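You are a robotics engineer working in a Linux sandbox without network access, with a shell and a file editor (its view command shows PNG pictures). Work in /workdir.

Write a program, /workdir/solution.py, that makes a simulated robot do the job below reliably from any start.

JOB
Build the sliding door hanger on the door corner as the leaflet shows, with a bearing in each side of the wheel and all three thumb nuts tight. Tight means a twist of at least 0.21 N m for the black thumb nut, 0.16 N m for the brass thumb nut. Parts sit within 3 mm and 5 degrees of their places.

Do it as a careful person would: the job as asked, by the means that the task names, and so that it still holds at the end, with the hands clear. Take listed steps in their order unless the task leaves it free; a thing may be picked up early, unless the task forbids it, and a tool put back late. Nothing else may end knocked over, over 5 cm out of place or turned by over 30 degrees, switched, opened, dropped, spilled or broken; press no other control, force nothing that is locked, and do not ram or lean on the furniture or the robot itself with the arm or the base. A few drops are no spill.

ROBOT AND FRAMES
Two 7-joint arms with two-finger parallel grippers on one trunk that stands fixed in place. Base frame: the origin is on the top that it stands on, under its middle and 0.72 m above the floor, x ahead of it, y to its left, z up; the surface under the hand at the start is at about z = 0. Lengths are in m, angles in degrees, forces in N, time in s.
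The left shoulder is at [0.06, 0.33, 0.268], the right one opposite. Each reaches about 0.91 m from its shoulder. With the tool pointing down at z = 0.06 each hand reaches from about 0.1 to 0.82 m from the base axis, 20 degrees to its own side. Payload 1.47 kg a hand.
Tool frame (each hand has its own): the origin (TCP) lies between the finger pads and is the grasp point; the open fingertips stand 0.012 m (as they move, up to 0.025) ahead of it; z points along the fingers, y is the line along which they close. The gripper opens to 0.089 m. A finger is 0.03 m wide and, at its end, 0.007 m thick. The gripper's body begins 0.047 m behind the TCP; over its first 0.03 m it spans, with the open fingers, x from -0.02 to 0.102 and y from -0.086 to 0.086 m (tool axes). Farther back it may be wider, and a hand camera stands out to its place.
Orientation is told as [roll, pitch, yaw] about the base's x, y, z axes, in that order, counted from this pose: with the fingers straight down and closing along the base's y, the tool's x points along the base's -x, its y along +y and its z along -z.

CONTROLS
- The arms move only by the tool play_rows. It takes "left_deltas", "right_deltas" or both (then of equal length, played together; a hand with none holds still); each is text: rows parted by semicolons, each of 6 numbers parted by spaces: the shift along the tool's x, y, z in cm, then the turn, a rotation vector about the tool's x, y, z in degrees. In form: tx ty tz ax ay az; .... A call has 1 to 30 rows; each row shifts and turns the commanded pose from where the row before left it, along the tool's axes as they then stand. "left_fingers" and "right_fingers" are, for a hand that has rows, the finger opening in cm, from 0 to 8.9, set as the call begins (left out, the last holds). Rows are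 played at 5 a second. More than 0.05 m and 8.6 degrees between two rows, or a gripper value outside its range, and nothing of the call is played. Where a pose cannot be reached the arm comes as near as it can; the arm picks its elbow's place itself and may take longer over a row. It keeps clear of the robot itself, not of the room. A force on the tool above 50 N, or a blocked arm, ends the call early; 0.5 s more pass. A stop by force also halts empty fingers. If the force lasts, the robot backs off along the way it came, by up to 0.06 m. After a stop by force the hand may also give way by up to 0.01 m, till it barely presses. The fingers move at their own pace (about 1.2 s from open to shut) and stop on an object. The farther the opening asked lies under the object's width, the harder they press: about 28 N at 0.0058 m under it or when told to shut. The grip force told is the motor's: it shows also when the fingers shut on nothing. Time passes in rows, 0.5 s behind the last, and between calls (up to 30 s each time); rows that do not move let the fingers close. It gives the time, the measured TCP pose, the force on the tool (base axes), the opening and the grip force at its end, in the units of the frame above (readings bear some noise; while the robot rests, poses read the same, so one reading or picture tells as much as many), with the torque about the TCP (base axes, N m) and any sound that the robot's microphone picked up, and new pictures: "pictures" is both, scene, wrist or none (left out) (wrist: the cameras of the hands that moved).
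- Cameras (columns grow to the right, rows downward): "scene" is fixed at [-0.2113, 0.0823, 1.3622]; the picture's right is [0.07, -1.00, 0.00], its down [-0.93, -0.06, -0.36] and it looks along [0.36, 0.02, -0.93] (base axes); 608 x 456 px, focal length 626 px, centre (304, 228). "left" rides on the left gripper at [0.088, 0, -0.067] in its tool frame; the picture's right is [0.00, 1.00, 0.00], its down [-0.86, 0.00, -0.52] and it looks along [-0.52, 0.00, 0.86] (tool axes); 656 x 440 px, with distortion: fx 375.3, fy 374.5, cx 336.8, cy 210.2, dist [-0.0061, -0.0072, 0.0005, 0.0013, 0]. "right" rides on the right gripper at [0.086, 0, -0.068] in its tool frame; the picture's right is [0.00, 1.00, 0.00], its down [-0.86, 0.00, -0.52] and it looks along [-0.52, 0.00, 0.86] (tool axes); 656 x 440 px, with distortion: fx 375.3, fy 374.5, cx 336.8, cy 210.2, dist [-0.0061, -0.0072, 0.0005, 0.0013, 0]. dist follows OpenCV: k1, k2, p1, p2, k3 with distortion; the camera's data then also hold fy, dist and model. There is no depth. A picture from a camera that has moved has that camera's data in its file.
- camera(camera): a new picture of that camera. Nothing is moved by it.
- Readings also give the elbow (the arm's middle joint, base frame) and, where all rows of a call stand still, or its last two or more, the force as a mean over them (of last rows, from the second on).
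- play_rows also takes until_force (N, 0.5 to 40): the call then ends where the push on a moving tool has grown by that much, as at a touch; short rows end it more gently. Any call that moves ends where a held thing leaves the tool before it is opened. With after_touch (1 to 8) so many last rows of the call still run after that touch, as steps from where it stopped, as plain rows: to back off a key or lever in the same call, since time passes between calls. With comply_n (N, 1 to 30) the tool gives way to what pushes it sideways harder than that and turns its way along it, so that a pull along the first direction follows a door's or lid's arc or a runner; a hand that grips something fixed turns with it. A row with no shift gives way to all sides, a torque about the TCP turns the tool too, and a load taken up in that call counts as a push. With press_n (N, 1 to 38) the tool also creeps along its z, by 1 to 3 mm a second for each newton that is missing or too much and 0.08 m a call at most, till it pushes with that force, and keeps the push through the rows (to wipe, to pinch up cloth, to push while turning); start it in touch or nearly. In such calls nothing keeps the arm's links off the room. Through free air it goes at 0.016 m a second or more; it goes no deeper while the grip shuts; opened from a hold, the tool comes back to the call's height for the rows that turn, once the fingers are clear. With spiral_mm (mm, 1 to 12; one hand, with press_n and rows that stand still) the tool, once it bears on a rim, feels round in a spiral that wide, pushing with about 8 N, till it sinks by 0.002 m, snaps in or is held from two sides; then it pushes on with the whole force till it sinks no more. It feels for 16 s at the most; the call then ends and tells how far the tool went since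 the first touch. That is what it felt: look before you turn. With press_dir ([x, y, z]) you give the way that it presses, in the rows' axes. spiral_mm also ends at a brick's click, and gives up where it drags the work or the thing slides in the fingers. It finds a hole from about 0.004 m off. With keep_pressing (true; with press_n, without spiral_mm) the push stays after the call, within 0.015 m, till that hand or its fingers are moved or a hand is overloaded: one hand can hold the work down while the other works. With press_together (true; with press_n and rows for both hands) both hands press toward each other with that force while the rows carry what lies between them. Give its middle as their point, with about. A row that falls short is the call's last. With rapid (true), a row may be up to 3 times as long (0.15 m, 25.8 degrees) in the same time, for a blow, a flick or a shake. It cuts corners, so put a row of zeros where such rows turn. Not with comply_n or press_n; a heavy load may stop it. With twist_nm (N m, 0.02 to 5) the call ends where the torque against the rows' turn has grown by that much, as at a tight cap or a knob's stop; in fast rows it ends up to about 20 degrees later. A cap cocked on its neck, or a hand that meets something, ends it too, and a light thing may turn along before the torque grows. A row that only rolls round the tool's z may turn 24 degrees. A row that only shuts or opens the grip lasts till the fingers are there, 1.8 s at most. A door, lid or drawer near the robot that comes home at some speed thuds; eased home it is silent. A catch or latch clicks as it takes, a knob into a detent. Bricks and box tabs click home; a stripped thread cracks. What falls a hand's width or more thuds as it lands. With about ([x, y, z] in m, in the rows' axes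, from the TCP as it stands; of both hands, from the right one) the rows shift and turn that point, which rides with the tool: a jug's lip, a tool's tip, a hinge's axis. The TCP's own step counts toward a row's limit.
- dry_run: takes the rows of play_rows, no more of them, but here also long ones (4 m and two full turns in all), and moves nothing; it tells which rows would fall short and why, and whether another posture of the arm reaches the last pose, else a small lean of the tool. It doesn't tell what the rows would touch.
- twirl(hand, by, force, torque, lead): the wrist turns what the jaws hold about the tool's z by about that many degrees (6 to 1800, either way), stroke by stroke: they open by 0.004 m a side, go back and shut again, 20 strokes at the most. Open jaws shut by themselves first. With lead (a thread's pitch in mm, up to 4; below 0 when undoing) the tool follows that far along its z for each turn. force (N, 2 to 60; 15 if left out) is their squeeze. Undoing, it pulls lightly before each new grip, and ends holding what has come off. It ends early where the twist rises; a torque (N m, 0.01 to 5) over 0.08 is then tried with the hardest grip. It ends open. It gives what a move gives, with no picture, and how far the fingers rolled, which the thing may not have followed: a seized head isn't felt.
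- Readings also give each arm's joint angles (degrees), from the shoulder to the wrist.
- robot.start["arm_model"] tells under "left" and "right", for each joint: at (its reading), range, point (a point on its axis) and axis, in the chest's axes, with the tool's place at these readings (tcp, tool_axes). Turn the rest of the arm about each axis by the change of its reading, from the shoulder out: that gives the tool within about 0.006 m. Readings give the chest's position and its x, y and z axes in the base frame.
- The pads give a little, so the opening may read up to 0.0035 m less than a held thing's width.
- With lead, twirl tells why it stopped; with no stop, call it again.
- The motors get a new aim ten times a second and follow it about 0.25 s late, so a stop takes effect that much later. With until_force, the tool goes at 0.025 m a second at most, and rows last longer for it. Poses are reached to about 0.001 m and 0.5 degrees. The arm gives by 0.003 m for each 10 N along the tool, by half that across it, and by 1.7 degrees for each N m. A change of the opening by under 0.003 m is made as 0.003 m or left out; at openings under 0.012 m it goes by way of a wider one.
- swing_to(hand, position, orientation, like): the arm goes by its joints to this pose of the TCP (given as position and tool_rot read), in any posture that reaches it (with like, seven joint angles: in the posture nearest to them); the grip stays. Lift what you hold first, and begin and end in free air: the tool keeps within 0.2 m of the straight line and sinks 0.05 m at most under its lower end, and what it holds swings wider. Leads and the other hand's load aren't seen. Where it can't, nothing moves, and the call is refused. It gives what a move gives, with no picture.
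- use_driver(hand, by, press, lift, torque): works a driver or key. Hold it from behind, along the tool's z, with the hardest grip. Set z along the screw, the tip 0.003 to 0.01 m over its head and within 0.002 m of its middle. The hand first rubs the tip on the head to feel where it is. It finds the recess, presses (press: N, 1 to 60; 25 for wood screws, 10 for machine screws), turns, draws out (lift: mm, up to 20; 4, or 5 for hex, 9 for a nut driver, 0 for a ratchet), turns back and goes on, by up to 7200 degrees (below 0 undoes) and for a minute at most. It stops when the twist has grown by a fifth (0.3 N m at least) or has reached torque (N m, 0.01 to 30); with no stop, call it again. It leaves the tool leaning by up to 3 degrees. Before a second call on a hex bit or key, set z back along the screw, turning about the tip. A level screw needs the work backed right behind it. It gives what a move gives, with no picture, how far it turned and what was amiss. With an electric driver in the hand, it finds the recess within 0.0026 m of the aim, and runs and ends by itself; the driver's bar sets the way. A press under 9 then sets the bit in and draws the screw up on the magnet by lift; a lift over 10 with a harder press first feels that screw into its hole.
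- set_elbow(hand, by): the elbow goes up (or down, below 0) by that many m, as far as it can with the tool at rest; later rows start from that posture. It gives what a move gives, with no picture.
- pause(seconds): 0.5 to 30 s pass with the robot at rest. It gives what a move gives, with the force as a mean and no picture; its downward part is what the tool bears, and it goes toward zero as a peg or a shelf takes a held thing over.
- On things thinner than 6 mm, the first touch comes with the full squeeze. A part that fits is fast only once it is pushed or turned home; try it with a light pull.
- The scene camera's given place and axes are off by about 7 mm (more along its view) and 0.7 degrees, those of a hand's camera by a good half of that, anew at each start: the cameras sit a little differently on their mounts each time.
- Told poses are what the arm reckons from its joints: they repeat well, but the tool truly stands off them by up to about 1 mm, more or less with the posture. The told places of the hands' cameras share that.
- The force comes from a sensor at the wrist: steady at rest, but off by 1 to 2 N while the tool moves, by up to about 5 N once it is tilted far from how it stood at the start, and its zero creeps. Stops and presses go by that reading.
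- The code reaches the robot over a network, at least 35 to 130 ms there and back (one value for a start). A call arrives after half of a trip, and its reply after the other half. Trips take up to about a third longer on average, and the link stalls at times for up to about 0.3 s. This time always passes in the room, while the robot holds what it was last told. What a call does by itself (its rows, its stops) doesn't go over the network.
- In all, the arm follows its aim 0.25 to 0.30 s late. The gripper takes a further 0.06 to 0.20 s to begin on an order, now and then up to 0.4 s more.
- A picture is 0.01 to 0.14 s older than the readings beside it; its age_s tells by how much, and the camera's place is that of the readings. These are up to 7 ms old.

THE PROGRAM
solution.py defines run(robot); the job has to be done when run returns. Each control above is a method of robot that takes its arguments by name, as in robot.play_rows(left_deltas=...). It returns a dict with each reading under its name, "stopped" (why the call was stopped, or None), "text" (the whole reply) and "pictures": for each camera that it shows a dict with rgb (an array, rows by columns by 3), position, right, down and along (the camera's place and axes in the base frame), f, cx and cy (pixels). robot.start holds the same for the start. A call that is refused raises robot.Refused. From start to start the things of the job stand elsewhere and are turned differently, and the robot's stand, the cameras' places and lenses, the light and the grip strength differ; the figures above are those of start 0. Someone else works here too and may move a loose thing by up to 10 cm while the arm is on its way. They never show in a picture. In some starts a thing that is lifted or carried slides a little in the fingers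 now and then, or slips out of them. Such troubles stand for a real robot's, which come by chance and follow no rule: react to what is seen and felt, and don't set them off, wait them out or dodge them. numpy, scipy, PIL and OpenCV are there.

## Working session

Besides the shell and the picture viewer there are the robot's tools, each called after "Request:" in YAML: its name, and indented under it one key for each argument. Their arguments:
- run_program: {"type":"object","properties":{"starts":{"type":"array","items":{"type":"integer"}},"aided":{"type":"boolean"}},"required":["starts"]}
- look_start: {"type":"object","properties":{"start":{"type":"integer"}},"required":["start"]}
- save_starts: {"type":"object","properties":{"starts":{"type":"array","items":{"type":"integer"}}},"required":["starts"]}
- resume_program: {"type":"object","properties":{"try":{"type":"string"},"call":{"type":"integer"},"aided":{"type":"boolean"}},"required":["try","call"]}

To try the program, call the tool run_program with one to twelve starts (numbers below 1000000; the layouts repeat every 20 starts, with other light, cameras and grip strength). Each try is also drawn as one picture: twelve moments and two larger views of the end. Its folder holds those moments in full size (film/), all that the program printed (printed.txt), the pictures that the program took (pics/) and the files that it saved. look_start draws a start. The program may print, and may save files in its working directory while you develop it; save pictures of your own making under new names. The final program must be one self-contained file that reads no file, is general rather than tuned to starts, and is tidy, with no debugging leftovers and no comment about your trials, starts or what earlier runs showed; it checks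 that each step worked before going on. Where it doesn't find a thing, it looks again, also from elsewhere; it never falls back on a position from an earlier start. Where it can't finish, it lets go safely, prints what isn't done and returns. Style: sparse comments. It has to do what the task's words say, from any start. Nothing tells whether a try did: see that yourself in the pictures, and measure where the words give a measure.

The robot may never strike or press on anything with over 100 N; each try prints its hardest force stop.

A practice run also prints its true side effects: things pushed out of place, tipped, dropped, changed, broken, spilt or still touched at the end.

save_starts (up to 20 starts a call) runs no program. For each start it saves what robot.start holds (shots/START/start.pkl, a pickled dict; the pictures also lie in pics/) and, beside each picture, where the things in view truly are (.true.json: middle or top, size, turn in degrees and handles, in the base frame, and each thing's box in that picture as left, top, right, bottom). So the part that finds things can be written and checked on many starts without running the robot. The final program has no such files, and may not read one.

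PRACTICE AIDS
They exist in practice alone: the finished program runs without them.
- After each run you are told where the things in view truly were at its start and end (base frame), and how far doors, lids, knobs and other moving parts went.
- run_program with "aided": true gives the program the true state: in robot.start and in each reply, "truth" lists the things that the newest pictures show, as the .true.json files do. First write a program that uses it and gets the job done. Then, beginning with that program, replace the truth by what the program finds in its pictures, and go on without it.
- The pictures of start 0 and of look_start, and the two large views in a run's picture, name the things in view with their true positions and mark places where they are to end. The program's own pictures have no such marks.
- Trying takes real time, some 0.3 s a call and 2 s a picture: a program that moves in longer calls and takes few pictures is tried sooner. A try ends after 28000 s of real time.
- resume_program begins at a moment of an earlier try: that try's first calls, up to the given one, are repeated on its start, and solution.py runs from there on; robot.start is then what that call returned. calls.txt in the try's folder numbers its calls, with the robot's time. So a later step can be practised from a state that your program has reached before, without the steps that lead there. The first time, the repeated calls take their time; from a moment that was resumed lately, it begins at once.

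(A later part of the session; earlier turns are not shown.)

```bash
cd /workdir; cat src/40_arm.py src/45_plan.py; sed -n 300,365p src/50_job.py
```

```text
# ---- The arms


class Setback(Exception):
    """Something went wrong that another try may mend."""


def hand_pose(at, yaw, lean=0.0):
    return Pose(np.array(at, float), turn("yz", (lean, yaw)) @ FINGERS_DOWN)


class Arm:
    def __init__(self, robot, side, readings):
        self.robot, self.side, self.readings = robot, side, readings
        self.sign = 1 if side == "left" else -1
        self.bias = np.zeros(3)
        self.fixture, self.fell_short = None, False
        self.sightings = []
        picture = robot.camera(camera=side)["pictures"][side]
        self.eye = Eye(self.pose.inverse() @ told_place(picture))

    def read(self, name):
        return np.array(self.readings[f"{self.side}_{name}"])

    @property
    def pose(self):
        return Pose(self.read("position") + self.bias, turn("xyz", self.read("tool_rot")) @ FINGERS_DOWN)

    @property
    def opening(self):
        return float(self.read("opening"))

    @property
    def is_contorted(self):
        *_, forearm_roll, wrist_bend, _ = self.read("joint angles")
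        return self.fell_short or abs(forearm_roll) > 70 or wrist_bend < 0

    def holds(self, kind):
        return self.read("finger_force") > 8 and -0.0045 < self.opening - 2 * kind.radius < 0.0025

    def look(self):
        picture = self.robot.camera(camera=self.side)["pictures"][self.side]
        view = View(picture, self.eye, self.opening, self.fixture)
        DEV.picture(self, view, picture)  #D
        self.sightings.append((self.pose.shifted(-self.bias), view.told))
        return view

    def learn_mount(self):
        """Tell the constant offset of the position reading from the camera's place on the tool."""
        terms = np.vstack([np.c_[tool.axes, np.eye(3)[:, :2]] for tool, _ in self.sightings])
        offsets = np.concatenate([camera.at - tool.at for tool, camera in self.sightings])
        solution = np.linalg.lstsq(terms, offsets, rcond=None)[0]
        axes = Rotation.from_matrix([tool.axes.T @ camera.axes for tool, camera in self.sightings]).mean()
        self.eye.mount, self.bias = Pose(solution[:3], axes.as_matrix()), np.r_[solution[3:], 0]

    def command(self, control, **arguments):
        """Run a control and tell why it stopped early, if it did."""
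        try:
            reply = getattr(self.robot, control)(**arguments)
        except self.robot.Refused as refusal:
            raise Setback(f"{control} was refused: {refusal}") from refusal
        self.readings.update(reply)
        DEV.command(self, control, arguments, reply)  #D
        return reply["stopped"]

    def rows(self, poses):
        steps = [before.inverse() @ after for before, after in zip([self.pose] + poses, poses)]
        rows = [np.r_[100 * step.at, Rotation.from_matrix(step.axes).as_rotvec(degrees=True)] for step in steps]
        return {f"{self.side}_deltas": ";".join(" ".join(f"{value:.4f}" for value in row) for row in rows)}

    def play(self, poses, opening=None, **options):
        if opening is not None:
            options[f"{self.side}_fingers"] = 100 * float(np.clip(opening, 0, 0.089))
        for first in range(0, len(poses), 30):
            stopped = self.command("play_rows", **self.rows(poses[first:first + 30]), **options)
            if stopped:
                return stopped
        return None

    def set_fingers(self, opening):
        return self.play([self.pose] * 2, opening)

    def polar(self, pose):
        """Reach, azimuth and height about the shoulder; roll, lean and the wrist's turn from that azimuth."""
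        offset = pose.at - SHOULDER[self.side]
        roll, lean, yaw = Rotation.from_matrix(pose.axes @ FINGERS_DOWN).as_euler("xyz", degrees=True)
        azimuth = bearing_of(offset)
        return np.array([np.hypot(*offset[:2]), azimuth, pose.at[2], roll, lean, (yaw - azimuth) % 360])

    def from_polar(self, reach, azimuth, z, roll, lean, wrist):
        return Pose(SHOULDER[self.side] * [1, 1, 0] + turn("z", azimuth) @ [reach, 0, z],
                    turn("xyz", (roll, lean, wrist + azimuth)) @ FINGERS_DOWN)

    def arc(self, start, end):
        """Poses that swing round the shoulder and keep the wrist within its range."""
        a, b = self.polar(start), self.polar(end)
        change = b - a
        length = np.linalg.norm([change[0], np.radians(change[1]) * max(a[0], b[0]), change[2]])
        angle = abs(change[1] + change[5]) + np.hypot(change[3], change[4])
        count = int(max(length / 0.04, angle / 7.5)) + 1
        return [self.from_polar(*(a + change * (k + 1) / count)) for k in range(count)]

    @staticmethod
    def line(start, end, step=0.03, angle_step=7.5):
        rotation = Rotation.from_matrix(end.axes @ start.axes.T).as_rotvec()
        shift = end.at - start.at
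        count = int(max(np.linalg.norm(shift) / step, np.degrees(np.linalg.norm(rotation)) / angle_step)) + 1
        return [Pose(start.at + shift * k / count, spin(rotation * k / count) @ start.axes)
                for k in range(1, count + 1)]

    def may_reach(self, pose):
        return (0.15 < self.wrist_distance(pose) < 0.63 and 16 < self.polar(pose)[5] < 344
                and self.from_other_shoulder(pose) > 0.19)

    def wrist_distance(self, pose):
        to_shoulder = SHOULDER[self.side] - pose([0, 0, -0.247])
        sideways = to_shoulder - pose.axes[:, 2] * (to_shoulder @ pose.axes[:, 2])
        return np.linalg.norm(to_shoulder - 0.076 * sideways / np.linalg.norm(sideways))

    def from_other_shoulder(self, pose):
        return np.linalg.norm((pose.at - SHOULDER[self.side] * [1, -1, 1])[:2])

    def reaches(self, poses):
        """Whether a dry run along these poses keeps up with all of them."""
        stride = len(poses) // 29 + 1
        try:
            reply = self.robot.dry_run(**self.rows(poses[::-stride][::-1]))
        except self.robot.Refused:
            return False
        DEV.log("dry", self.side, poses[-1].at, self.polar(poses[-1])[3:], reply["text"][:110])  #D
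        return "would fall short" not in reply["text"]

    def follow(self, poses, opening=None):
        stopped = self.play(poses + poses[-1:], opening)
        if stopped:
            raise Setback(stopped)
        if np.linalg.norm(self.pose.at - poses[-1].at) > 0.008:
            self.fell_short = True
            raise Setback(f"the {self.side} hand fell short of its aim")

    def move(self, target, step=0.03):
        self.follow(self.line(self.pose, target, step))

    def eased(self, pose, nearest=0.0, farthest=0.625):
        """The pose, moved toward the shoulder if the arm would be stretched there, or away if folded."""
        distance = self.wrist_distance(pose)
        return pose.shifted(turn("z", self.polar(pose)[1])[:, 0] * (np.clip(distance, nearest, farthest) - distance))

    def rise(self, height):
        """Draw back along the fingers, then straight up to this height; a stuck arm also leaves its limit."""
        if self.pose.at[2] < height - 0.002:
            back = min(0.05, (height - self.pose.at[2]) / max(0.5, -self.pose.axes[2, 2]))
            clear = self.pose @ level(0, 0, -back)
            if self.fell_short:
                clear = self.eased(clear, 0.21, 0.6)
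            top = self.eased(clear.shifted(UP * (height - clear.at[2])))
            self.follow(self.line(self.pose, clear) + self.line(clear, top))

    def lift(self, pose, part):
        """Poses that raise a part and draw it back; off the bare table, a folded arm lifts slantwise."""
        lifted = pose.shifted(UP * 0.008)
        if part.floor == 0 and pose.tilt > 5:
            lifted = self.eased(lifted, 0.172, 1.0)
        return self.line(pose, lifted, 0.003) + self.line(lifted, lifted @ level(0, 0, -0.05), 0.015)

    def steer(self, target, point):
        """The target for a fine move: it leaves a small lean alone, since the joints stick, and aims a tool point."""
        axes = self.pose.axes
        if axes[:, 2] @ target.axes[:, 2] < np.cos(np.radians(1.0)):
            return target
        axes = turn("z", self.polar(target)[[1, 5]].sum() - self.polar(self.pose)[[1, 5]].sum()) @ axes
        return Pose(target(point) - axes @ point, axes)

    def feel(self, target, force, step=0.001):
        """Move gently until something pushes back; tells whether it did."""
        stopped = self.play(self.line(self.pose, target, step), until_force=force)
        if stopped and "left the tool" in stopped:
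            raise Setback(stopped)
        return bool(stopped)

    def slide(self, shift):
        """Press down and move along, bit by bit, until something is in the way; tells how far the tool went."""
        start, count = self.pose, int(np.linalg.norm(shift) / 0.01) + 1
        for _ in range(count):
            stopped = self.play(self.line(self.pose, self.pose.shifted(shift / count), 0.003), press_n=7)
            if stopped or np.linalg.norm(self.read("force")[:2]) > 12:
                break
        return self.pose.at - start.at

    def ease(self, free_force):
        """Give way until the tool bears no more than it did in free air."""
        for _ in range(5):
            load = self.read("force") - free_force
            if np.linalg.norm(load) < 1.8:
                return
            self.play([self.pose.shifted(np.clip(0.0004 * load, -0.003, 0.003))] * 2)

    def roll_to(self, wrist):
        here = self.polar(self.pose)
        turns = np.linspace(here[5], wrist, int(abs(wrist - here[5]) / 22) + 2)[1:]
        self.follow([self.from_polar(*here[:5], turned) for turned in turns])

    def swing(self, target):
        """Go by the joints into the plain elbow-up posture, where there is a way."""
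        _, azimuth, _, roll, lean, wrist = self.polar(target)
        with suppress(Setback):
            self.command("swing_to", hand=self.side, position=list(target.at),
                         orientation=[roll, lean, wrap(wrist + azimuth)],
                         like=[-self.sign * azimuth, 5, 0, 120, 0, 55, self.sign * (wrist - 180)])
        self.fell_short = False

    @property
    def parking(self):
        return self.from_polar(0.40, self.sign * 35, 0.25, 0, 0, 180)


# ---- Keeping clear of things

MARGINS = (0.001, 0.002, 0.004, 0.008, 0.016)


def hand_points(opening, width):
    """Points on the underside of the hand, with the space that the fingers sweep as they close to width."""
    def sheet(xs, ys, z):
        return [(x, side * y, z) for x in xs for y in ys for side in (-1, 1)]
    across, tip = np.linspace(-0.015, 0.015, 9), tip_length(width)
    return np.array(sheet(across, np.linspace(width / 2, opening / 2 + 0.007, 5), tip)
                    + sheet(across, [opening / 2 + 0.0105], tip - 0.01)
                    + sheet(across, [opening / 2 + 0.0125], tip - 0.016)
                    + sheet(across, [opening / 2 + 0.014], tip - 0.02)
                    + sheet(across, [opening / 2 + 0.024], tip - 0.045)
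                    + sheet(np.linspace(-0.022, 0.022, 6), np.linspace(0, 0.086, 11), -0.04)
                    + sheet(np.linspace(0.03, 0.104, 10), np.linspace(0, 0.05, 7), -0.04)
                    + sheet([-0.024], np.linspace(0, 0.086, 11), -0.06) + sheet([-0.024], [0.06, 0.073, 0.086], -0.08)
                    + sheet([0.115], np.linspace(0, 0.05, 4), -0.075) + sheet([0.07], [0, 0.05], -0.2)
                    + [point for z in np.arange(-0.07, -0.21, -0.01)
                       for point in sheet([-0.04 + 0.075 * z], np.linspace(0, 0.05, 6), z)])


class Terrain:
    """A height map of all that stands on the table."""

    def __init__(self, fixture, leaflet, wood, parts, bumps):
        self.map = Map()
        self.spots = spots = np.dstack([self.map.xy, np.zeros_like(wood)])
        local = fixture.inverse()(spots)
        layers = [TRAY_TOP * wood, BOARD_TOP * within(local, BOARD)]
        layers += [np.where(within(local, PANEL), PANEL_TOP, DOOR_TOP * within(local, DOOR))]
        layers += [1.0 * (local[..., 0] > WALL), TRAY_TOP * ~within(local, BENCH)]
        layers += [(POST_TOP + 0.001) * (np.hypot(local[..., 0], local[..., 1] - y) < 0.006) for y in POSTS[1:]]
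        layers += [(2 * part.pose.at[2] - part.floor) * part.covers(spots, 0.0) for part in parts]
        layers += [bump[2] * (np.linalg.norm(self.map.xy - bump[:2], axis=2) < 0.003) for bump in bumps]
        if leaflet is not None:
            local = leaflet.inverse()(spots)
            slope = np.clip((local[..., 0] + 0.006) / np.tan(np.radians(LEAFLET_LEAN)), 0, LEAFLET_TOP + 0.005)
            layers.append(slope * within(local, (0, LEAFLET_DEPTH, -LEAFLET_HALF, LEAFLET_HALF), 0.006))
        layers += [0.05 * (np.linalg.norm(self.map.xy - at, axis=2) < PLINTH_RADIUS) for at in PLINTHS]
        self.heights = np.max(layers, axis=0).astype(np.float32)
        self.grown = {}

    def cells(self, points):
        cells = np.round((points[..., :2] - self.map.corner) / self.map.cell).astype(int)
        return tuple(np.moveaxis(np.clip(cells, 0, np.array(self.heights.shape) - 1), -1, 0))

    def headroom(self, points, margin):
        """How far the points stay above whatever lies within margin of them."""
        if margin not in self.grown:
            size = 2 * int(margin / self.map.cell) + 1
            self.grown[margin] = cv2.dilate(self.heights, cv2.getStructuringElement(cv2.MORPH_ELLIPSE, (size, size)))
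        return np.min(points[:, 2] - self.grown[margin][self.cells(points)])

    def leeway(self, points):
        """The widest margin that the points keep from everything, 0 if they touch something."""
        return max([0.0] + [margin for margin in MARGINS if self.headroom(points, margin) > -0.0001])

    def room(self, points, height):
        """How far each point lies from whatever rises above this height."""
        distances = cv2.distanceTransform((self.heights <= height).astype(np.uint8), cv2.DIST_L2, 5)
        return distances[self.cells(points)] * self.map.cell

    def free_spots(self, clearance):
        """Places on the bare table in front of the robot."""
        spots = self.spots[::10, ::10]
        return spots[within(spots, (0.17, 0.50, -0.50, 0.50)) & (self.room(spots, 0.0) > clearance)]

    def way_out(self, part):
        """The shortest free slide that leaves room for the fingers round a part's middle."""
        ways, height = ring(1.0, 0.0)[:, :3] @ turn("z", part.pose.yaw).T, part.floor + 0.003
        slides = np.vstack([ways * reach for reach in (0.01, 0.02, 0.035, 0.05, 0.08, 0.12, 0.16, 0.2)])
        core = part.kind.edges[:, :3] - np.clip(part.kind.edges[:, :3], -0.003, 0.003)
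        swept = part.pose(core) + np.linspace(slides / 6, slides, 6)[:, :, None]
        room = np.minimum(self.room(part.pose.at + slides, height), part.kind.radius + 0.025)
        blocked = (self.room(swept, height) == 0).mean((0, 2))
        return slides[np.argmax(room - 0.8 * blocked - 0.04 * np.linalg.norm(slides, axis=1))]


@dataclass
class Grasp:
    """The hand's yaw and lean, how far it holds the part off the pads' middle, and its opening on the way."""
    yaw: float
    lean: float = 0.0
    shift: float = 0.0
    opening: float = 0.0


def fitting_bite(part, lean, bite):
    """Only the pegs leave room under a part, and leaning fingers need all of a low part's height."""
    if abs(part.floor - PEG_SEAT) < 0.003:
        return bite
    low = part.pose.at[2] - part.floor < 0.01 and part.kind is not STRAP
    return 0.0003 if (lean and low) or part.pose.tilt > 20 else max(bite, 0.0003)


def grasp_pose(part, grasp, bite):
    """The tool's pose with its lowest fingertip corner just above the floor; leaning, it holds near that corner."""
    kind, axes = part.kind, hand_pose((0, 0, 0), grasp.yaw, grasp.lean).axes
    aim = part.pose([0, 0, 0.015 if kind is BOLT and part.pose.tilt < 20 else 0])
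    corner_height, slope = part.floor + fitting_bite(part, grasp.lean, bite), max(abs(axes[2, 0]), 1e-6)
    inset = (aim[2] - corner_height) * (0.45 / slope + 0.55 * slope)
    aim = aim + (np.sign(axes[2, 0]) * max(0.0, 0.015 - inset) + grasp.shift) * axes[:, 0]
    corner = aim[2] + tip_length(2 * kind.radius) * axes[2, 2] - 0.015 * slope
    return Pose(aim + axes[:, 2] * (corner_height - corner) / axes[2, 2], axes)


def square_grasps(part):
    """The grasps in which the fingers close squarely on the part."""
    if part.kind is STRAP:
        yaws = part.pose.yaw + np.array([90, 270]) if abs(part.pose.axes[2, 0]) < 0.2 else ()
        leans = (-8, 8, -13, 13, -18, 18, -23, 23)
    elif part.pose.tilt < 8:
        yaws, leans = range(0, 360, 5), (-8, -15, -20, -25, -30, -34)
    else:
        yaws = bearing_of(part.pose.axes[:, 2]) + np.array([0, 180])
        leans = (-34, -30, -20, -10, 10, 20, 30, 40, 50, 55, 60)
    shifts = (0.0,) if part.kind in (BOLT, STRAP) else (0.0, -0.008, 0.008, -0.0115, 0.0115)
    return ([Grasp(yaw, 0, shift) for yaw in yaws for shift in shifts]
            + [Grasp(yaw, lean) for yaw in yaws[::1 + (len(yaws) > 2)] for lean in leans])


def squared(kind, grip):
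    """A part's pose in the tool's frame once the pads have shut on it."""
    pitch, _, yaw = Rotation.from_matrix(grip.axes).as_euler("YXZ", degrees=True)
    return Pose(grip.at * [1, 0, 1], turn("YZ", (pitch, 90 * round(yaw / 90) if kind is STRAP else yaw)))


def righting(kind, axis):
    """The hand's lean that best stands up a part with this axis in the tool's frame, and the tilt that remains."""
    options = []
    for side in (1,) if kind in (BOLT, *NUTS) else (1, -1):
        wanted = np.degrees(np.arctan2(side * axis[0], -side * axis[2]))
        lean = np.clip(wanted, -34, 60 if kind is BOLT or wanted > 110 else 45)
        if kind is BOLT and abs(wanted - lean) > 10:
            lean = np.clip(wanted - 92 * np.sign(wanted), -34, 45)
        options.append((lean, abs(wanted - lean)))
    return min(options, key=lambda option: option[1])
            options.remove(option)
            _, arm, grasp = option
            self.engage(arm)
            pose = grasp_pose(part, grasp, step.bite)
            above = pose @ level(0, 0, -0.09)
            if arm.reaches(self.route(above, grasp.opening) + arm.line(above, pose) + arm.lift(pose, part)[::3]):
                DEV.log("grasp", part.kind.name, part.pose.at, arm.side, grasp.yaw, grasp.lean, grasp.shift, grasp.opening, "cost", _, list(misses.values()))  #D
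                self.tried.append((arm, pose))
                return grasp
            misses[arm] += 1
        if part.score < CLEAR or not self.drag_clear(part):
            part.score *= 0.85
            self.park()
        raise Setback("no hand could grip it where it lay")

    def drag_clear(self, part):
        """Press on a part that is hemmed in and slide it into the open; tells whether a hand could get at it."""
        terrain, fingers, top = self.terrain(part), hand_points(0.0, 0.0), 2 * part.pose.at[2] - part.floor
        slide, options = terrain.way_out(part), []

        def leeway(pose):
            return min(terrain.leeway(pose.shifted(share * slide)(fingers)) for share in np.linspace(0, 1, 5))
        for yaw, shift in product(range(0, 360, 10), (0.0, -0.007, 0.007)):
            pose = hand_pose(np.r_[part.pose.at[:2], top + tip_length(0.0)], yaw) @ level(shift, 0, 0)
            if room := leeway(pose):
                cost = 3000 * abs(shift) + 5000 * abs(pose.axes[:, 0] @ slide) + 0.06 / room
                options += [(cost + self.strain(arm, pose), arm, pose) for arm in self.arms if arm.may_reach(pose)]
        for _, arm, pose in sorted(options, key=lambda option: option[0])[:8]:
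            self.engage(arm)
            above = pose.shifted(UP * 0.008)
            if arm.reaches(self.route(above, 0.0) + [pose.shifted(slide)]):
                self.last_place = part.pose.at
                self.travel(above, 0.0)
                self.loose.remove(part)
                if arm.feel(pose.shifted(UP * (part.floor - top)), 3) and leeway(arm.pose.shifted(UP * 0.002)):
                    self.last_place = part.pose.at + arm.slide(slide)
                return True
        return False

    def strain(self, arm, pose):
        reach, *_, wrist = arm.polar(pose)
        crowding = max(0, 0.26 - arm.from_other_shoulder(pose)) + 2 * max(0, 0.17 - arm.wrist_distance(pose))
        return 12 * ((wrist - 180) / 150) ** 2 + 100 * max(0, reach - 0.5) + 600 * crowding + 4 * (arm is not self.arm)

    def pick(self, part, step):
        kind, grasp = part.kind, self.choose_grasp(part, step)
        bite = fitting_bite(part, grasp.lean, step.bite)
        arm, first_yaw, top = self.arm, part.pose.yaw, 2 * (part.pose.at[2] - part.floor) - bite

        def aim(back):
            follow = wrap(part.pose.yaw - first_yaw) if kind is STRAP else 0.0
            return grasp_pose(part, replace(grasp, yaw=grasp.yaw + follow), bite) @ level(0, 0, -back)
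        self.travel(aim(0.09), grasp.opening)
        self.confirm(part)
        arm.move(aim(top + 0.025))
        self.confirm(part)
        arm.move(aim(top + 0.006), 0.004)
        self.last_place = part.pose.at
        self.loose.remove(part)
        on_floor, free_torque = abs(bite) < 0.0005, arm.read("torque")
        if arm.feel(arm.steer(aim(-0.003 * on_floor), [0, 0, 0.022]), 4, 0.001 if on_floor else 0.0015):
            if arm.pose.at[2] > aim(0).at[2] + 0.003:
                side = -np.sign((arm.read("torque") - free_torque) @ arm.pose.axes[:, 0])
                DEV.log("met", (arm.read("torque") - free_torque) @ arm.pose.axes, side)  #D
                self.bumps.append(arm.pose([0, side * (arm.opening / 2 + 0.007), tip_length(arm.opening)]))
                raise Setback("the fingers met something on their way down")
```

```bash
cd /workdir; grep -n -E "DEV|#D|pickle|open\(|import " solution.py; awk 'length>120' solution.py | wc -l; python -m pyflakes solution.py 2>&1 | head; cp solution.py final_043.py
```

```text
2:from contextlib import suppress
3:from dataclasses import dataclass, replace
4:from itertools import product
6:import cv2
7:import numpy as np
8:from scipy.spatial.transform import Rotation
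0
python3.13: No module named pyflakes
```

Request:
run_program:
  starts: [320,321,322,323,324,325,326,327,328,329,330,331]

```text
start 320: the program ran to its end; ended at 1108 s after 363 calls; force stops 0; side effects: none; picture: runs/043_start320/film.png
truly, at the start (base frame, m): axle bolt middle [0.165, -0.184, 0.03], turned -15.0 degrees; ball bearing middle [0.442, -0.113, 0.004], turned 141.0 degrees; ball bearing middle [0.102, 0.029, 0.004], turned 156.0 degrees; grooved wheel middle [0.212, -0.007, 0.011], turned -65.0 degrees; steel spacer middle [0.443, -0.228, 0.005], turned -43.0 degrees; hanger strap middle [0.238, 0.22, 0.021], turned -87.0 degrees; black washer middle [0.357, 0.484, 0.024], turned -83.0 degrees; black washer middle [0.364, 0.424, 0.024], turned -83.0 degrees; brass washer middle [0.371, 0.364, 0.024], turned -83.0 degrees; black thumb nut middle [0.565, 0.333, 0.006], turned -42.0 degrees; black thumb nut middle [0.543, 0.124, 0.006], turned 76.0 degrees; brass thumb nut middle [0.417, 0.397, 0.018], turned -73.0 degrees; washer board middle [0.404, 0.429, 0.014], turned -83.0 degrees; leaflet middle [0.677, 0.064, 0.133], turned -90.0 degrees; strap rest middle [0.238, 0.22, 0.009], turned -87.0 degrees; tape measure middle [0.73, 0.6, 0.033], turned -101.0 degrees
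truly, at the end (base frame, m): axle bolt middle [0.4, 0.025, 0.044], turned -33.0 degrees; grooved wheel middle [0.4, 0.025, 0.031], turned -130.0 degrees; hanger strap middle [0.4, 0.122, 0.056], turned -90.0 degrees; black washer middle [0.4, 0.14, 0.059], turned -113.0 degrees; brass washer middle [0.4, 0.025, 0.06], turned -98.0 degrees; black thumb nut middle [0.4, 0.14, 0.067], turned -67.0 degrees; black thumb nut middle [0.4, 0.22, 0.067], turned -119.0 degrees; brass thumb nut middle [0.4, 0.025, 0.067], turned -87.0 degrees; washer board middle [0.404, 0.429, 0.014], turned -83.0 degrees; tape measure middle [0.73, 0.6, 0.033], turned -101.0 degrees; slat stand middle [0.43, -0.895, 0.012], turned 0.0 degrees; strap rest middle [0.238, 0.22, 0.009], turned -87.0 degrees
spacer: it is not where it was seen
The hanger is built and its three thumb nuts are tight.

start 321: the program ran to its end; ended at 1082 s after 354 calls; force stops 0; side effects: none; picture: runs/043_start321/film.png
truly, at the start (base frame, m): axle bolt middle [0.193, -0.139, 0.03], turned 144.0 degrees; ball bearing middle [0.374, -0.34, 0.004], turned -151.0 degrees; ball bearing middle [0.337, -0.24, 0.004], turned -112.0 degrees; grooved wheel middle [0.473, -0.254, 0.011], turned -102.0 degrees; steel spacer middle [0.405, -0.252, 0.005], turned 67.0 degrees; hanger strap middle [0.217, 0.048, 0.021], turned -94.0 degrees; black washer middle [0.36, 0.39, 0.024], turned -90.0 degrees; black washer middle [0.36, 0.33, 0.024], turned -90.0 degrees; brass washer middle [0.36, 0.27, 0.024], turned -90.0 degrees; black thumb nut middle [0.228, 0.348, 0.006], turned 165.0 degrees; black thumb nut middle [0.554, 0.413, 0.006], turned 154.0 degrees; brass thumb nut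 middle [0.294, 0.19, 0.006], turned -159.0 degrees; leaflet middle [0.673, 0.104, 0.133], turned -93.0 degrees; washer board middle [0.4, 0.33, 0.014], turned -90.0 degrees
truly, at the end (base frame, m): axle bolt middle [0.4, -0.075, 0.044], turned 86.0 degrees; grooved wheel middle [0.4, -0.075, 0.031], turned -104.0 degrees; hanger strap middle [0.401, 0.022, 0.056], turned -90.0 degrees; black washer middle [0.4, 0.04, 0.059], turned -105.0 degrees; black washer middle [0.4, 0.12, 0.059], turned -91.0 degrees; brass washer middle [0.4, -0.075, 0.06], turned -90.0 degrees; black thumb nut middle [0.4, 0.04, 0.067], turned 137.0 degrees; black thumb nut middle [0.4, 0.12, 0.067], turned 118.0 degrees; brass thumb nut middle [0.4, -0.075, 0.067], turned -151.0 degrees; washer board middle [0.4, 0.33, 0.014], turned -90.0 degrees; tape measure middle [0.73, 0.5, 0.033], turned -101.0 degrees
brass thumb nut: stopped in row 8 (left hand): the held thing left the tool; the commanded pose is now the measured one
The hanger is built and its three thumb nuts are tight.

start 322: the program ran to its end; ended at 1242 s after 437 calls; force stops 0; side effects: none; picture: runs/043_start322/film.png
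truly, at the start (base frame, m): axle bolt middle [0.302, -0.16, 0.03], turned 146.0 degrees; ball bearing middle [0.331, -0.086, 0.004], turned 89.0 degrees; ball bearing middle [0.409, -0.238, 0.004], turned -163.0 degrees; grooved wheel middle [0.048, -0.166, 0.011], turned -153.0 degrees; steel spacer middle [0.151, -0.117, 0.005], turned -31.0 degrees; hanger strap middle [0.128, 0.083, 0.021], turned -94.0 degrees; black washer middle [0.307, 0.52, 0.024], turned -93.0 degrees; black washer middle [0.304, 0.46, 0.024], turned -93.0 degrees; brass washer middle [0.301, 0.4, 0.024], turned -93.0 degrees; black thumb nut middle [0.431, 0.517, 0.012], turned 35.0 degrees; brass thumb nut middle [0.407, 0.375, 0.018], turned -58.0 degrees; washer board middle [0.344, 0.458, 0.014], turned -93.0 degrees; leaflet middle [0.59, 0.09, 0.133], turned -82.0 degrees; tape measure middle [0.63, 0.6, 0.033], turned -101.0 degrees; strap rest middle [0.128, 0.083, 0.009], turned -94.0 degrees
truly, at the end (base frame, m): axle bolt middle [0.3, 0.025, 0.044], turned 146.0 degrees; ball bearing middle [0.3, 0.025, 0.038], turned -180.0 degrees; grooved wheel middle [0.3, 0.025, 0.031], turned 159.0 degrees; steel spacer middle [0.3, 0.026, 0.047], turned -95.0 degrees; hanger strap middle [0.3, 0.123, 0.056], turned -90.0 degrees; black washer middle [0.3, 0.22, 0.059], turned -140.0 degrees; black washer middle [0.3, 0.139, 0.059], turned -125.0 degrees; brass washer middle [0.3, 0.025, 0.06], turned -106.0 degrees; black thumb nut middle [0.3, 0.22, 0.067], turned -7.0 degrees; black thumb nut middle [0.3, 0.14, 0.067], turned -28.0 degrees; brass thumb nut middle [0.3, 0.025, 0.067], turned -69.0 degrees; washer board middle [0.343, 0.457, 0.014], turned -92.0 degrees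; tape measure middle [0.63, 0.6, 0.033], turned -101.0 degrees; slat stand middle [0.33, -0.895, 0.012], turned 0.0 degrees; spring clamp middle [0.652, -0.338, 0.012], turned -83.0 degrees
The hanger is built and its three thumb nuts are tight.

start 323: the program ran to its end; ended at 1151 s after 400 calls; force stops 0; side effects: none; picture: runs/043_start323/film.png
truly, at the start (base frame, m): axle bolt middle [0.335, -0.267, 0.03], turned 98.0 degrees; ball bearing middle [0.137, -0.007, 0.004], turned -78.0 degrees; ball bearing middle [0.491, -0.248, 0.004], turned -68.0 degrees; grooved wheel middle [0.158, -0.166, 0.011], turned 93.0 degrees; steel spacer middle [0.4, -0.414, 0.005], turned 89.0 degrees; hanger strap middle [0.271, -0.064, 0.021], turned -81.0 degrees; black washer middle [0.355, 0.369, 0.024], turned -85.0 degrees; black washer middle [0.361, 0.31, 0.024], turned -85.0 degrees; brass washer middle [0.366, 0.25, 0.024], turned -85.0 degrees; black thumb nut middle [0.18, 0.284, 0.006], turned -131.0 degrees; black thumb nut middle [0.596, 0.229, 0.006], turned 142.0 degrees; brass thumb nut middle [0.365, 0.46, 0.006], turned 43.0 degrees; leaflet middle [0.679, -0.083, 0.133], turned -101.0 degrees; strap rest middle [0.271, -0.065, 0.009], turned -81.0 degrees; washer board middle [0.4, 0.313, 0.014], turned -85.0 degrees
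truly, at the end (base frame, m): axle bolt middle [0.4, -0.075, 0.044], turned 87.0 degrees; grooved wheel middle [0.4, -0.075, 0.031], turned 165.0 degrees; hanger strap middle [0.4, 0.023, 0.056], turned -90.0 degrees; black washer middle [0.4, 0.04, 0.059], turned -101.0 degrees; black washer middle [0.4, 0.12, 0.059], turned -82.0 degrees; brass washer middle [0.4, -0.075, 0.06], turned -71.0 degrees; black thumb nut middle [0.4, 0.04, 0.067], turned -132.0 degrees; black thumb nut middle [0.4, 0.12, 0.067], turned 128.0 degrees; brass thumb nut middle [0.4, -0.075, 0.067], turned 9.0 degrees; washer board middle [0.4, 0.313, 0.014], turned -85.0 degrees; tape measure middle [0.73, 0.5, 0.033], turned -101.0 degrees
black thumb nut: stopped in row 12 (left hand): the held thing left the tool; the commanded pose is now the measured one
The hanger is built and its three thumb nuts are tight.

start 324: the program ran to its end; ended at 1074 s after 349 calls; force stops 0; side effects: none; picture: runs/043_start324/film.png
truly, at the start (base frame, m): axle bolt middle [0.279, -0.452, 0.03], turned -23.0 degrees; ball bearing middle [0.57, 0.049, 0.004], turned 121.0 degrees; ball bearing middle [0.43, -0.223, 0.004], turned -73.0 degrees; grooved wheel middle [0.238, -0.111, 0.011], turned 66.0 degrees; steel spacer middle [0.374, -0.368, 0.005], turned 77.0 degrees; hanger strap middle [0.219, 0.078, 0.021], turned -58.0 degrees; black washer middle [0.363, 0.411, 0.024], turned -93.0 degrees; black washer middle [0.36, 0.351, 0.024], turned -93.0 degrees; brass washer middle [0.357, 0.291, 0.024], turned -93.0 degrees; black thumb nut middle [0.295, 0.475, 0.006], turned 166.0 degrees; black thumb nut middle [0.186, 0.337, 0.006], turned -22.0 degrees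; brass thumb nut middle [0.26, 0.289, 0.006], turned 9.0 degrees; washer board middle [0.4, 0.349, 0.014], turned -93.0 degrees; strap rest middle [0.219, 0.077, 0.009], turned -58.0 degrees; leaflet middle [0.712, 0.083, 0.133], turned -88.0 degrees
truly, at the end (base frame, m): axle bolt middle [0.4, -0.075, 0.044], turned 26.0 degrees; grooved wheel middle [0.4, -0.075, 0.031], turned 16.0 degrees; hanger strap middle [0.4, 0.023, 0.056], turned -90.0 degrees; black washer middle [0.4, 0.041, 0.059], turned -108.0 degrees; black washer middle [0.4, 0.12, 0.059], turned -108.0 degrees; brass washer middle [0.4, -0.075, 0.06], turned -93.0 degrees; black thumb nut middle [0.4, 0.04, 0.067], turned 123.0 degrees; black thumb nut middle [0.4, 0.12, 0.067], turned -36.0 degrees; brass thumb nut middle [0.4, -0.075, 0.067], turned -46.0 degrees; washer board middle [0.4, 0.349, 0.014], turned -93.0 degrees; tape measure middle [0.73, 0.5, 0.033], turned -101.0 degrees
The hanger is built and its three thumb nuts are tight.

start 325: the program ran to its end; ended at 1089 s after 340 calls; force stops 0; side effects: none; picture: runs/043_start325/film.png
truly, at the start (base frame, m): axle bolt middle [0.252, -0.309, 0.03], turned -132.0 degrees; ball bearing middle [0.492, -0.422, 0.004], turned -16.0 degrees; ball bearing middle [0.351, -0.566, 0.004], turned -123.0 degrees; grooved wheel middle [0.531, -0.287, 0.011], turned 33.0 degrees; steel spacer middle [0.394, -0.293, 0.005], turned 62.0 degrees; hanger strap middle [0.231, -0.055, 0.021], turned -97.0 degrees; black washer middle [0.377, 0.287, 0.024], turned -88.0 degrees; black washer middle [0.379, 0.227, 0.024], turned -88.0 degrees; brass washer middle [0.382, 0.167, 0.024], turned -88.0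 degrees; black thumb nut middle [0.3, 0.262, 0.006], turned -98.0 degrees; black thumb nut middle [0.563, 0.095, 0.006], turned 49.0 degrees; brass thumb nut middle [0.41, 0.404, 0.006], turned -23.0 degrees; washer board middle [0.419, 0.228, 0.014], turned -88.0 degrees; strap rest middle [0.231, -0.056, 0.009], turned -97.0 degrees; leaflet middle [0.703, -0.038, 0.133], turned -87.0 degrees
truly, at the end (base frame, m): axle bolt middle [0.4, -0.175, 0.044], turned -94.0 degrees; ball bearing middle [0.4, -0.175, 0.038], turned 0.0 degrees; grooved wheel middle [0.4, -0.175, 0.031], turned 60.0 degrees; hanger strap middle [0.401, -0.077, 0.056], turned -90.0 degrees; black washer middle [0.4, -0.06, 0.059], turned -85.0 degrees; black washer middle [0.4, 0.02, 0.059], turned -75.0 degrees; brass washer middle [0.401, -0.175, 0.06], turned -70.0 degrees; black thumb nut middle [0.4, -0.06, 0.067], turned -95.0 degrees; black thumb nut middle [0.4, 0.02, 0.067], turned -176.0 degrees; brass thumb nut middle [0.4, -0.175, 0.067], turned -46.0 degrees; washer board middle [0.419, 0.228, 0.014], turned -88.0 degrees; spring clamp middle [0.752, -0.539, 0.012], turned -83.0 degrees; tape measure middle [0.73, 0.4, 0.033], turned -101.0 degrees
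The hanger is built and its three thumb nuts are tight.

start 326: the program ran to its end; ended at 1120 s after 375 calls; force stops 0; side effects: none; picture: runs/043_start326/film.png
truly, at the start (base frame, m): axle bolt middle [0.357, -0.344, 0.03], turned 40.0 degrees; ball bearing middle [0.412, -0.347, 0.004], turned 128.0 degrees; ball bearing middle [0.278, -0.302, 0.004], turned -120.0 degrees; grooved wheel middle [0.356, -0.278, 0.011], turned 179.0 degrees; steel spacer middle [0.463, -0.379, 0.005], turned 73.0 degrees; hanger strap middle [0.164, -0.066, 0.021], turned -67.0 degrees; black washer middle [0.243, 0.378, 0.024], turned -107.0 degrees; black washer middle [0.226, 0.32, 0.024], turned -107.0 degrees; brass washer middle [0.208, 0.263, 0.024], turned -107.0 degrees; black thumb nut middle [0.185, 0.164, 0.006], turned -67.0 degrees; black thumb nut middle [0.529, 0.279, 0.006], turned 111.0 degrees; brass thumb nut middle [0.386, 0.167, 0.006], turned -106.0 degrees; washer board middle [0.264, 0.309, 0.014], turned -107.0 degrees; leaflet middle [0.653, -0.122, 0.133], turned -93.0 degrees; strap rest middle [0.165, -0.067, 0.009], turned -67.0 degrees
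truly, at the end (base frame, m): axle bolt middle [0.35, -0.125, 0.044], turned 26.0 degrees; ball bearing middle [0.35, -0.125, 0.038], turned 142.0 degrees; grooved wheel middle [0.35, -0.125, 0.031], turned 175.0 degrees; hanger strap middle [0.35, -0.027, 0.056], turned -90.0 degrees; black washer middle [0.35, -0.01, 0.059], turned -136.0 degrees; black washer middle [0.35, 0.07, 0.059], turned -119.0 degrees; brass washer middle [0.35, -0.125, 0.06], turned -106.0 degrees; black thumb nut middle [0.35, 0.07, 0.067], turned -156.0 degrees; black thumb nut middle [0.35, -0.01, 0.067], turned 98.0 degrees; brass thumb nut middle [0.35, -0.125, 0.067], turned 164.0 degrees; washer board middle [0.264, 0.309, 0.014], turned -107.0 degrees; spring clamp middle [0.702, -0.488, 0.012], turned -83.0 degrees
The hanger is built and its three thumb nuts are tight.

start 327: the program ran to its end; ended at 2241 s after 1024 calls; force stops 0; side effects: none; picture: runs/043_start327/film.png
truly, at the start (base frame, m): axle bolt middle [0.168, -0.209, 0.03], turned -109.0 degrees; ball bearing middle [0.522, -0.106, 0.004], turned 12.0 degrees; ball bearing middle [0.173, 0.102, 0.004], turned 77.0 degrees; grooved wheel middle [0.414, -0.13, 0.011], turned -163.0 degrees; steel spacer middle [0.246, 0.005, 0.005], turned -55.0 degrees; hanger strap middle [0.251, 0.165, 0.021], turned -83.0 degrees; black washer middle [0.375, 0.494, 0.024], turned -91.0 degrees; black washer middle [0.375, 0.434, 0.024], turned -91.0 degrees; brass washer middle [0.374, 0.374, 0.024], turned -91.0 degrees; black thumb nut middle [0.556, 0.334, 0.006], turned 149.0 degrees; black thumb nut middle [0.507, 0.603, 0.006], turned 2.0 degrees; brass thumb nut middle [0.235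, 0.393, 0.006], turned -16.0 degrees; washer board middle [0.415, 0.434, 0.014], turned -91.0 degrees; strap rest middle [0.251, 0.164, 0.009], turned -83.0 degrees; leaflet middle [0.711, 0.171, 0.133], turned -93.0 degrees
truly, at the end (base frame, m): axle bolt middle [0.4, 0.025, 0.044], turned -153.0 degrees; grooved wheel middle [0.4, 0.025, 0.031], turned 163.0 degrees; hanger strap middle [0.4, 0.122, 0.056], turned -90.0 degrees; black washer middle [0.4, 0.22, 0.059], turned -162.0 degrees; black washer middle [0.4, 0.141, 0.059], turned -165.0 degrees; brass washer middle [0.4, 0.025, 0.06], turned -112.0 degrees; black thumb nut middle [0.4, 0.22, 0.067], turned 77.0 degrees; black thumb nut middle [0.4, 0.14, 0.067], turned -37.0 degrees; brass thumb nut middle [0.4, 0.025, 0.067], turned -27.0 degrees; washer board middle [0.415, 0.433, 0.014], turned -91.0 degrees; louver slat middle [0.43, -0.835, 0.031], turned -90.0 degrees; louver slat middle [0.43, -0.875, 0.031], turned -90.0 degrees; tape measure middle [0.73, 0.6, 0.033], turned -101.0 degrees; slat stand middle [0.43, -0.895, 0.012], turned 0.0 degrees; louver slat middle [0.43, -0.915, 0.031], turned -90.0 degrees
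black washer: it sticks above its seat
black washer: it is not where it was seen
black washer: no hand could grip it where it lay
black washer: no hand could grip it where it lay
black washer: no hand could grip it where it lay
black washer: no hand could grip it where it lay
black washer: no hand could grip it where it lay
black washer: no hand could grip it where it lay
black washer: stopped in row 2 (left hand): the held thing left the tool; the commanded pose is now the measured one
black washer: it is not seen at its place
black washer: no hand could grip it where it lay
The hanger is built and its three thumb nuts are tight.

start 328: the program ran to its end; ended at 1060 s after 353 calls; force stops 0; side effects: none; picture: runs/043_start328/film.png
truly, at the start (base frame, m): axle bolt middle [0.438, -0.204, 0.03], turned -63.0 degrees; ball bearing middle [0.344, -0.267, 0.004], turned -174.0 degrees; ball bearing middle [0.339, -0.455, 0.004], turned 43.0 degrees; grooved wheel middle [0.197, -0.281, 0.011], turned 94.0 degrees; steel spacer middle [0.294, -0.213, 0.005], turned -3.0 degrees; hanger strap middle [0.221, -0.008, 0.021], turned -74.0 degrees; black washer middle [0.36, 0.39, 0.024], turned -90.0 degrees; black washer middle [0.36, 0.33, 0.024], turned -90.0 degrees; brass washer middle [0.36, 0.27, 0.024], turned -90.0 degrees; black thumb nut middle [0.276, 0.209, 0.006], turned 45.0 degrees; black thumb nut middle [0.333, 0.466, 0.006], turned -46.0 degrees; brass thumb nut middle [0.191, 0.232, 0.006], turned 56.0 degrees; washer board middle [0.4, 0.33, 0.014], turned -90.0 degrees; leaflet middle [0.684, 0.145, 0.133], turned -79.0 degrees; strap rest middle [0.221, -0.008, 0.009], turned -74.0 degrees
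truly, at the end (base frame, m): axle bolt middle [0.4, -0.075, 0.044], turned -94.0 degrees; ball bearing middle [0.4, -0.075, 0.038], turned 73.0 degrees; grooved wheel middle [0.4, -0.075, 0.031], turned 90.0 degrees; hanger strap middle [0.4, 0.023, 0.056], turned -90.0 degrees; black washer middle [0.4, 0.12, 0.059], turned -108.0 degrees; black washer middle [0.4, 0.04, 0.059], turned -90.0 degrees; brass washer middle [0.4, -0.074, 0.06], turned -87.0 degrees; black thumb nut middle [0.4, 0.04, 0.067], turned 63.0 degrees; black thumb nut middle [0.4, 0.12, 0.067], turned -91.0 degrees; brass thumb nut middle [0.4, -0.075, 0.067], turned 58.0 degrees; washer board middle [0.4, 0.33, 0.014], turned -90.0 degrees
The hanger is built and its three thumb nuts are tight.

start 329: the program ran to its end; ended at 1636 s after 663 calls; force stops 0; side effects: none; picture: runs/043_start329/film.png
truly, at the start (base frame, m): ball bearing middle [0.508, -0.11, 0.004], turned 70.0 degrees; ball bearing middle [0.366, -0.274, 0.004], turned -5.0 degrees; grooved wheel middle [0.316, -0.393, 0.011], turned -106.0 degrees; steel spacer middle [0.49, -0.277, 0.005], turned -30.0 degrees; hanger strap middle [0.213, -0.064, 0.021], turned -83.0 degrees; black washer middle [0.298, 0.331, 0.024], turned -88.0 degrees; black washer middle [0.3, 0.271, 0.024], turned -88.0 degrees; brass washer middle [0.302, 0.211, 0.024], turned -88.0 degrees; black thumb nut middle [0.166, 0.143, 0.006], turned -172.0 degrees; black thumb nut middle [0.154, 0.349, 0.006], turned -23.0 degrees; brass thumb nut middle [0.486, 0.307, 0.006], turned 75.0 degrees; leaflet middle [0.651, 0.002, 0.133], turned -91.0 degrees; washer board middle [0.34, 0.272, 0.014], turned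 -88.0 degrees; strap rest middle [0.213, -0.064, 0.009], turned -83.0 degrees
truly, at the end (base frame, m): axle bolt middle [0.35, -0.125, 0.044], turned 146.0 degrees; ball bearing middle [0.35, -0.125, 0.038], turned -86.0 degrees; grooved wheel middle [0.35, -0.125, 0.031], turned -94.0 degrees; hanger strap middle [0.351, -0.028, 0.056], turned -90.0 degrees; black washer middle [0.35, -0.009, 0.059], turned -87.0 degrees; black washer middle [0.35, 0.071, 0.059], turned -74.0 degrees; brass washer middle [0.35, -0.125, 0.06], turned -77.0 degrees; black thumb nut middle [0.35, -0.01, 0.067], turned 100.0 degrees; black thumb nut middle [0.35, 0.07, 0.067], turned -55.0 degrees; brass thumb nut middle [0.35, -0.125, 0.067], turned 71.0 degrees; washer board middle [0.34, 0.272, 0.014], turned -88.0 degrees; spring clamp middle [0.702, -0.488, 0.012], turned -83.0 degrees
black thumb nut: the left hand fell short of its aim
black thumb nut: no hand could grip it where it lay
black thumb nut: no hand could grip it where it lay
black thumb nut: no hand could grip it where it lay
black thumb nut: the left hand fell short of its aim
The hanger is built and its three thumb nuts are tight.

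start 330: the program ran to its end; ended at 1057 s after 354 calls; force stops 0; side effects: none; picture: runs/043_start330/film.png
truly, at the start (base frame, m): axle bolt middle [0.491, -0.027, 0.03], turned 66.0 degrees; ball bearing middle [0.418, -0.338, 0.004], turned -121.0 degrees; ball bearing middle [0.13, -0.406, 0.004], turned 33.0 degrees; grooved wheel middle [0.302, -0.383, 0.011], turned -90.0 degrees; steel spacer middle [0.327, -0.55, 0.005], turned -32.0 degrees; hanger strap middle [0.203, -0.192, 0.021], turned -86.0 degrees; black washer middle [0.307, 0.255, 0.024], turned -89.0 degrees; black washer middle [0.308, 0.195, 0.024], turned -89.0 degrees; brass washer middle [0.309, 0.135, 0.024], turned -89.0 degrees; black thumb nut middle [0.553, 0.193, 0.006], turned 50.0 degrees; black thumb nut middle [0.189, 0.069, 0.006], turned -123.0 degrees; brass thumb nut middle [0.367, 0.206, 0.018], turned -125.0 degrees; washer board middle [0.348, 0.196, 0.014], turned -89.0 degrees; tape measure middle [0.68, 0.35, 0.033], turned -101.0 degrees; strap rest middle [0.203, -0.192, 0.009], turned -86.0 degrees; leaflet middle [0.64, -0.067, 0.133], turned -96.0 degrees
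truly, at the end (base frame, m): axle bolt middle [0.35, -0.225, 0.044], turned -94.0 degrees; ball bearing middle [0.35, -0.225, 0.038], turned 75.0 degrees; grooved wheel middle [0.35, -0.225, 0.031], turned -79.0 degrees; hanger strap middle [0.35, -0.128, 0.056], turned -90.0 degrees; black washer middle [0.35, -0.03, 0.059], turned -75.0 degrees; black washer middle [0.35, -0.11, 0.059], turned -59.0 degrees; brass washer middle [0.35, -0.225, 0.06], turned -148.0 degrees; black thumb nut middle [0.35, -0.11, 0.067], turned -77.0 degrees; black thumb nut middle [0.35, -0.03, 0.067], turned -80.0 degrees; brass thumb nut middle [0.35, -0.225, 0.067], turned -110.0 degrees; spring clamp middle [0.702, -0.588, 0.012], turned -83.0 degrees; washer board middle [0.348, 0.196, 0.014], turned -89.0 degrees
bearing: it is not where it was seen
The hanger is built and its three thumb nuts are tight.

start 331: the program ran to its end; ended at 1040 s after 339 calls; force stops 0; side effects: none; picture: runs/043_start331/film.png
truly, at the start (base frame, m): axle bolt middle [0.344, -0.276, 0.03], turned -129.0 degrees; ball bearing middle [0.291, -0.191, 0.004], turned 175.0 degrees; ball bearing middle [0.314, -0.327, 0.004], turned -118.0 degrees; grooved wheel middle [0.411, -0.269, 0.011], turned -102.0 degrees; steel spacer middle [0.139, -0.16, 0.005], turned 156.0 degrees; hanger strap middle [0.196, 0.125, 0.021], turned -81.0 degrees; black washer middle [0.315, 0.389, 0.024], turned -91.0 degrees; black washer middle [0.314, 0.329, 0.024], turned -91.0 degrees; brass washer middle [0.313, 0.269, 0.024], turned -91.0 degrees; black thumb nut middle [0.48, 0.392, 0.006], turned 103.0 degrees; black thumb nut middle [0.232, 0.385, 0.006], turned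 -32.0 degrees; brass thumb nut middle [0.363, 0.295, 0.018], turned -80.0 degrees; washer board middle [0.354, 0.328, 0.014], turned -91.0 degrees; strap rest middle [0.196, 0.124, 0.009], turned -81.0 degrees; leaflet middle [0.638, 0.147, 0.133], turned -95.0 degrees
truly, at the end (base frame, m): axle bolt middle [0.35, -0.075, 0.044], turned -153.0 degrees; ball bearing middle [0.35, -0.075, 0.038], turned 141.0 degrees; grooved wheel middle [0.351, -0.075, 0.031], turned -105.0 degrees; hanger strap middle [0.351, 0.022, 0.056], turned -90.0 degrees; black washer middle [0.35, 0.04, 0.059], turned -105.0 degrees; black washer middle [0.35, 0.12, 0.059], turned -91.0 degrees; brass washer middle [0.351, -0.075, 0.06], turned -75.0 degrees; black thumb nut middle [0.35, 0.04, 0.067], turned 60.0 degrees; black thumb nut middle [0.35, 0.12, 0.067], turned -61.0 degrees; brass thumb nut middle [0.35, -0.075, 0.067], turned -82.0 degrees; washer board middle [0.354, 0.328, 0.014], turned -91.0 degrees; tape measure middle [0.68, 0.5, 0.033], turned -101.0 degrees; spring clamp middle [0.702, -0.438, 0.012], turned -83.0 degrees; louver slat middle [0.38, -0.935, 0.031], turned -90.0 degrees
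The hanger is built and its three thumb nuts are tight.
```

```bash
cd /workdir; ls runs/043_start320 runs/043_start320/film; ls runs/043_start320/pics | tail -5; tail -5 runs/043_start320/calls.txt | cut -c1-260; cmp solution.py final_043.py && echo same
```

```text
runs/043_start320:
calls.txt
film
film.png
pics
printed.txt
solution.py

runs/043_start320/film:
00_0s.png
01_23s.png
02_65s.png
03_111s.png
04_159s.png
05_212s.png
06_298s.png
07_371s.png
08_520s.png
09_727s.png
10_1040s.png
11_1108s.png
393_left.png
395_left.json
395_left.png
412_left.json
412_left.png
359 1099.0 s play_rows
360 1100.3 s play_rows
361 1102.1 s play_rows
362 1102.2 s camera
363 1107.5 s play_rows
same
```

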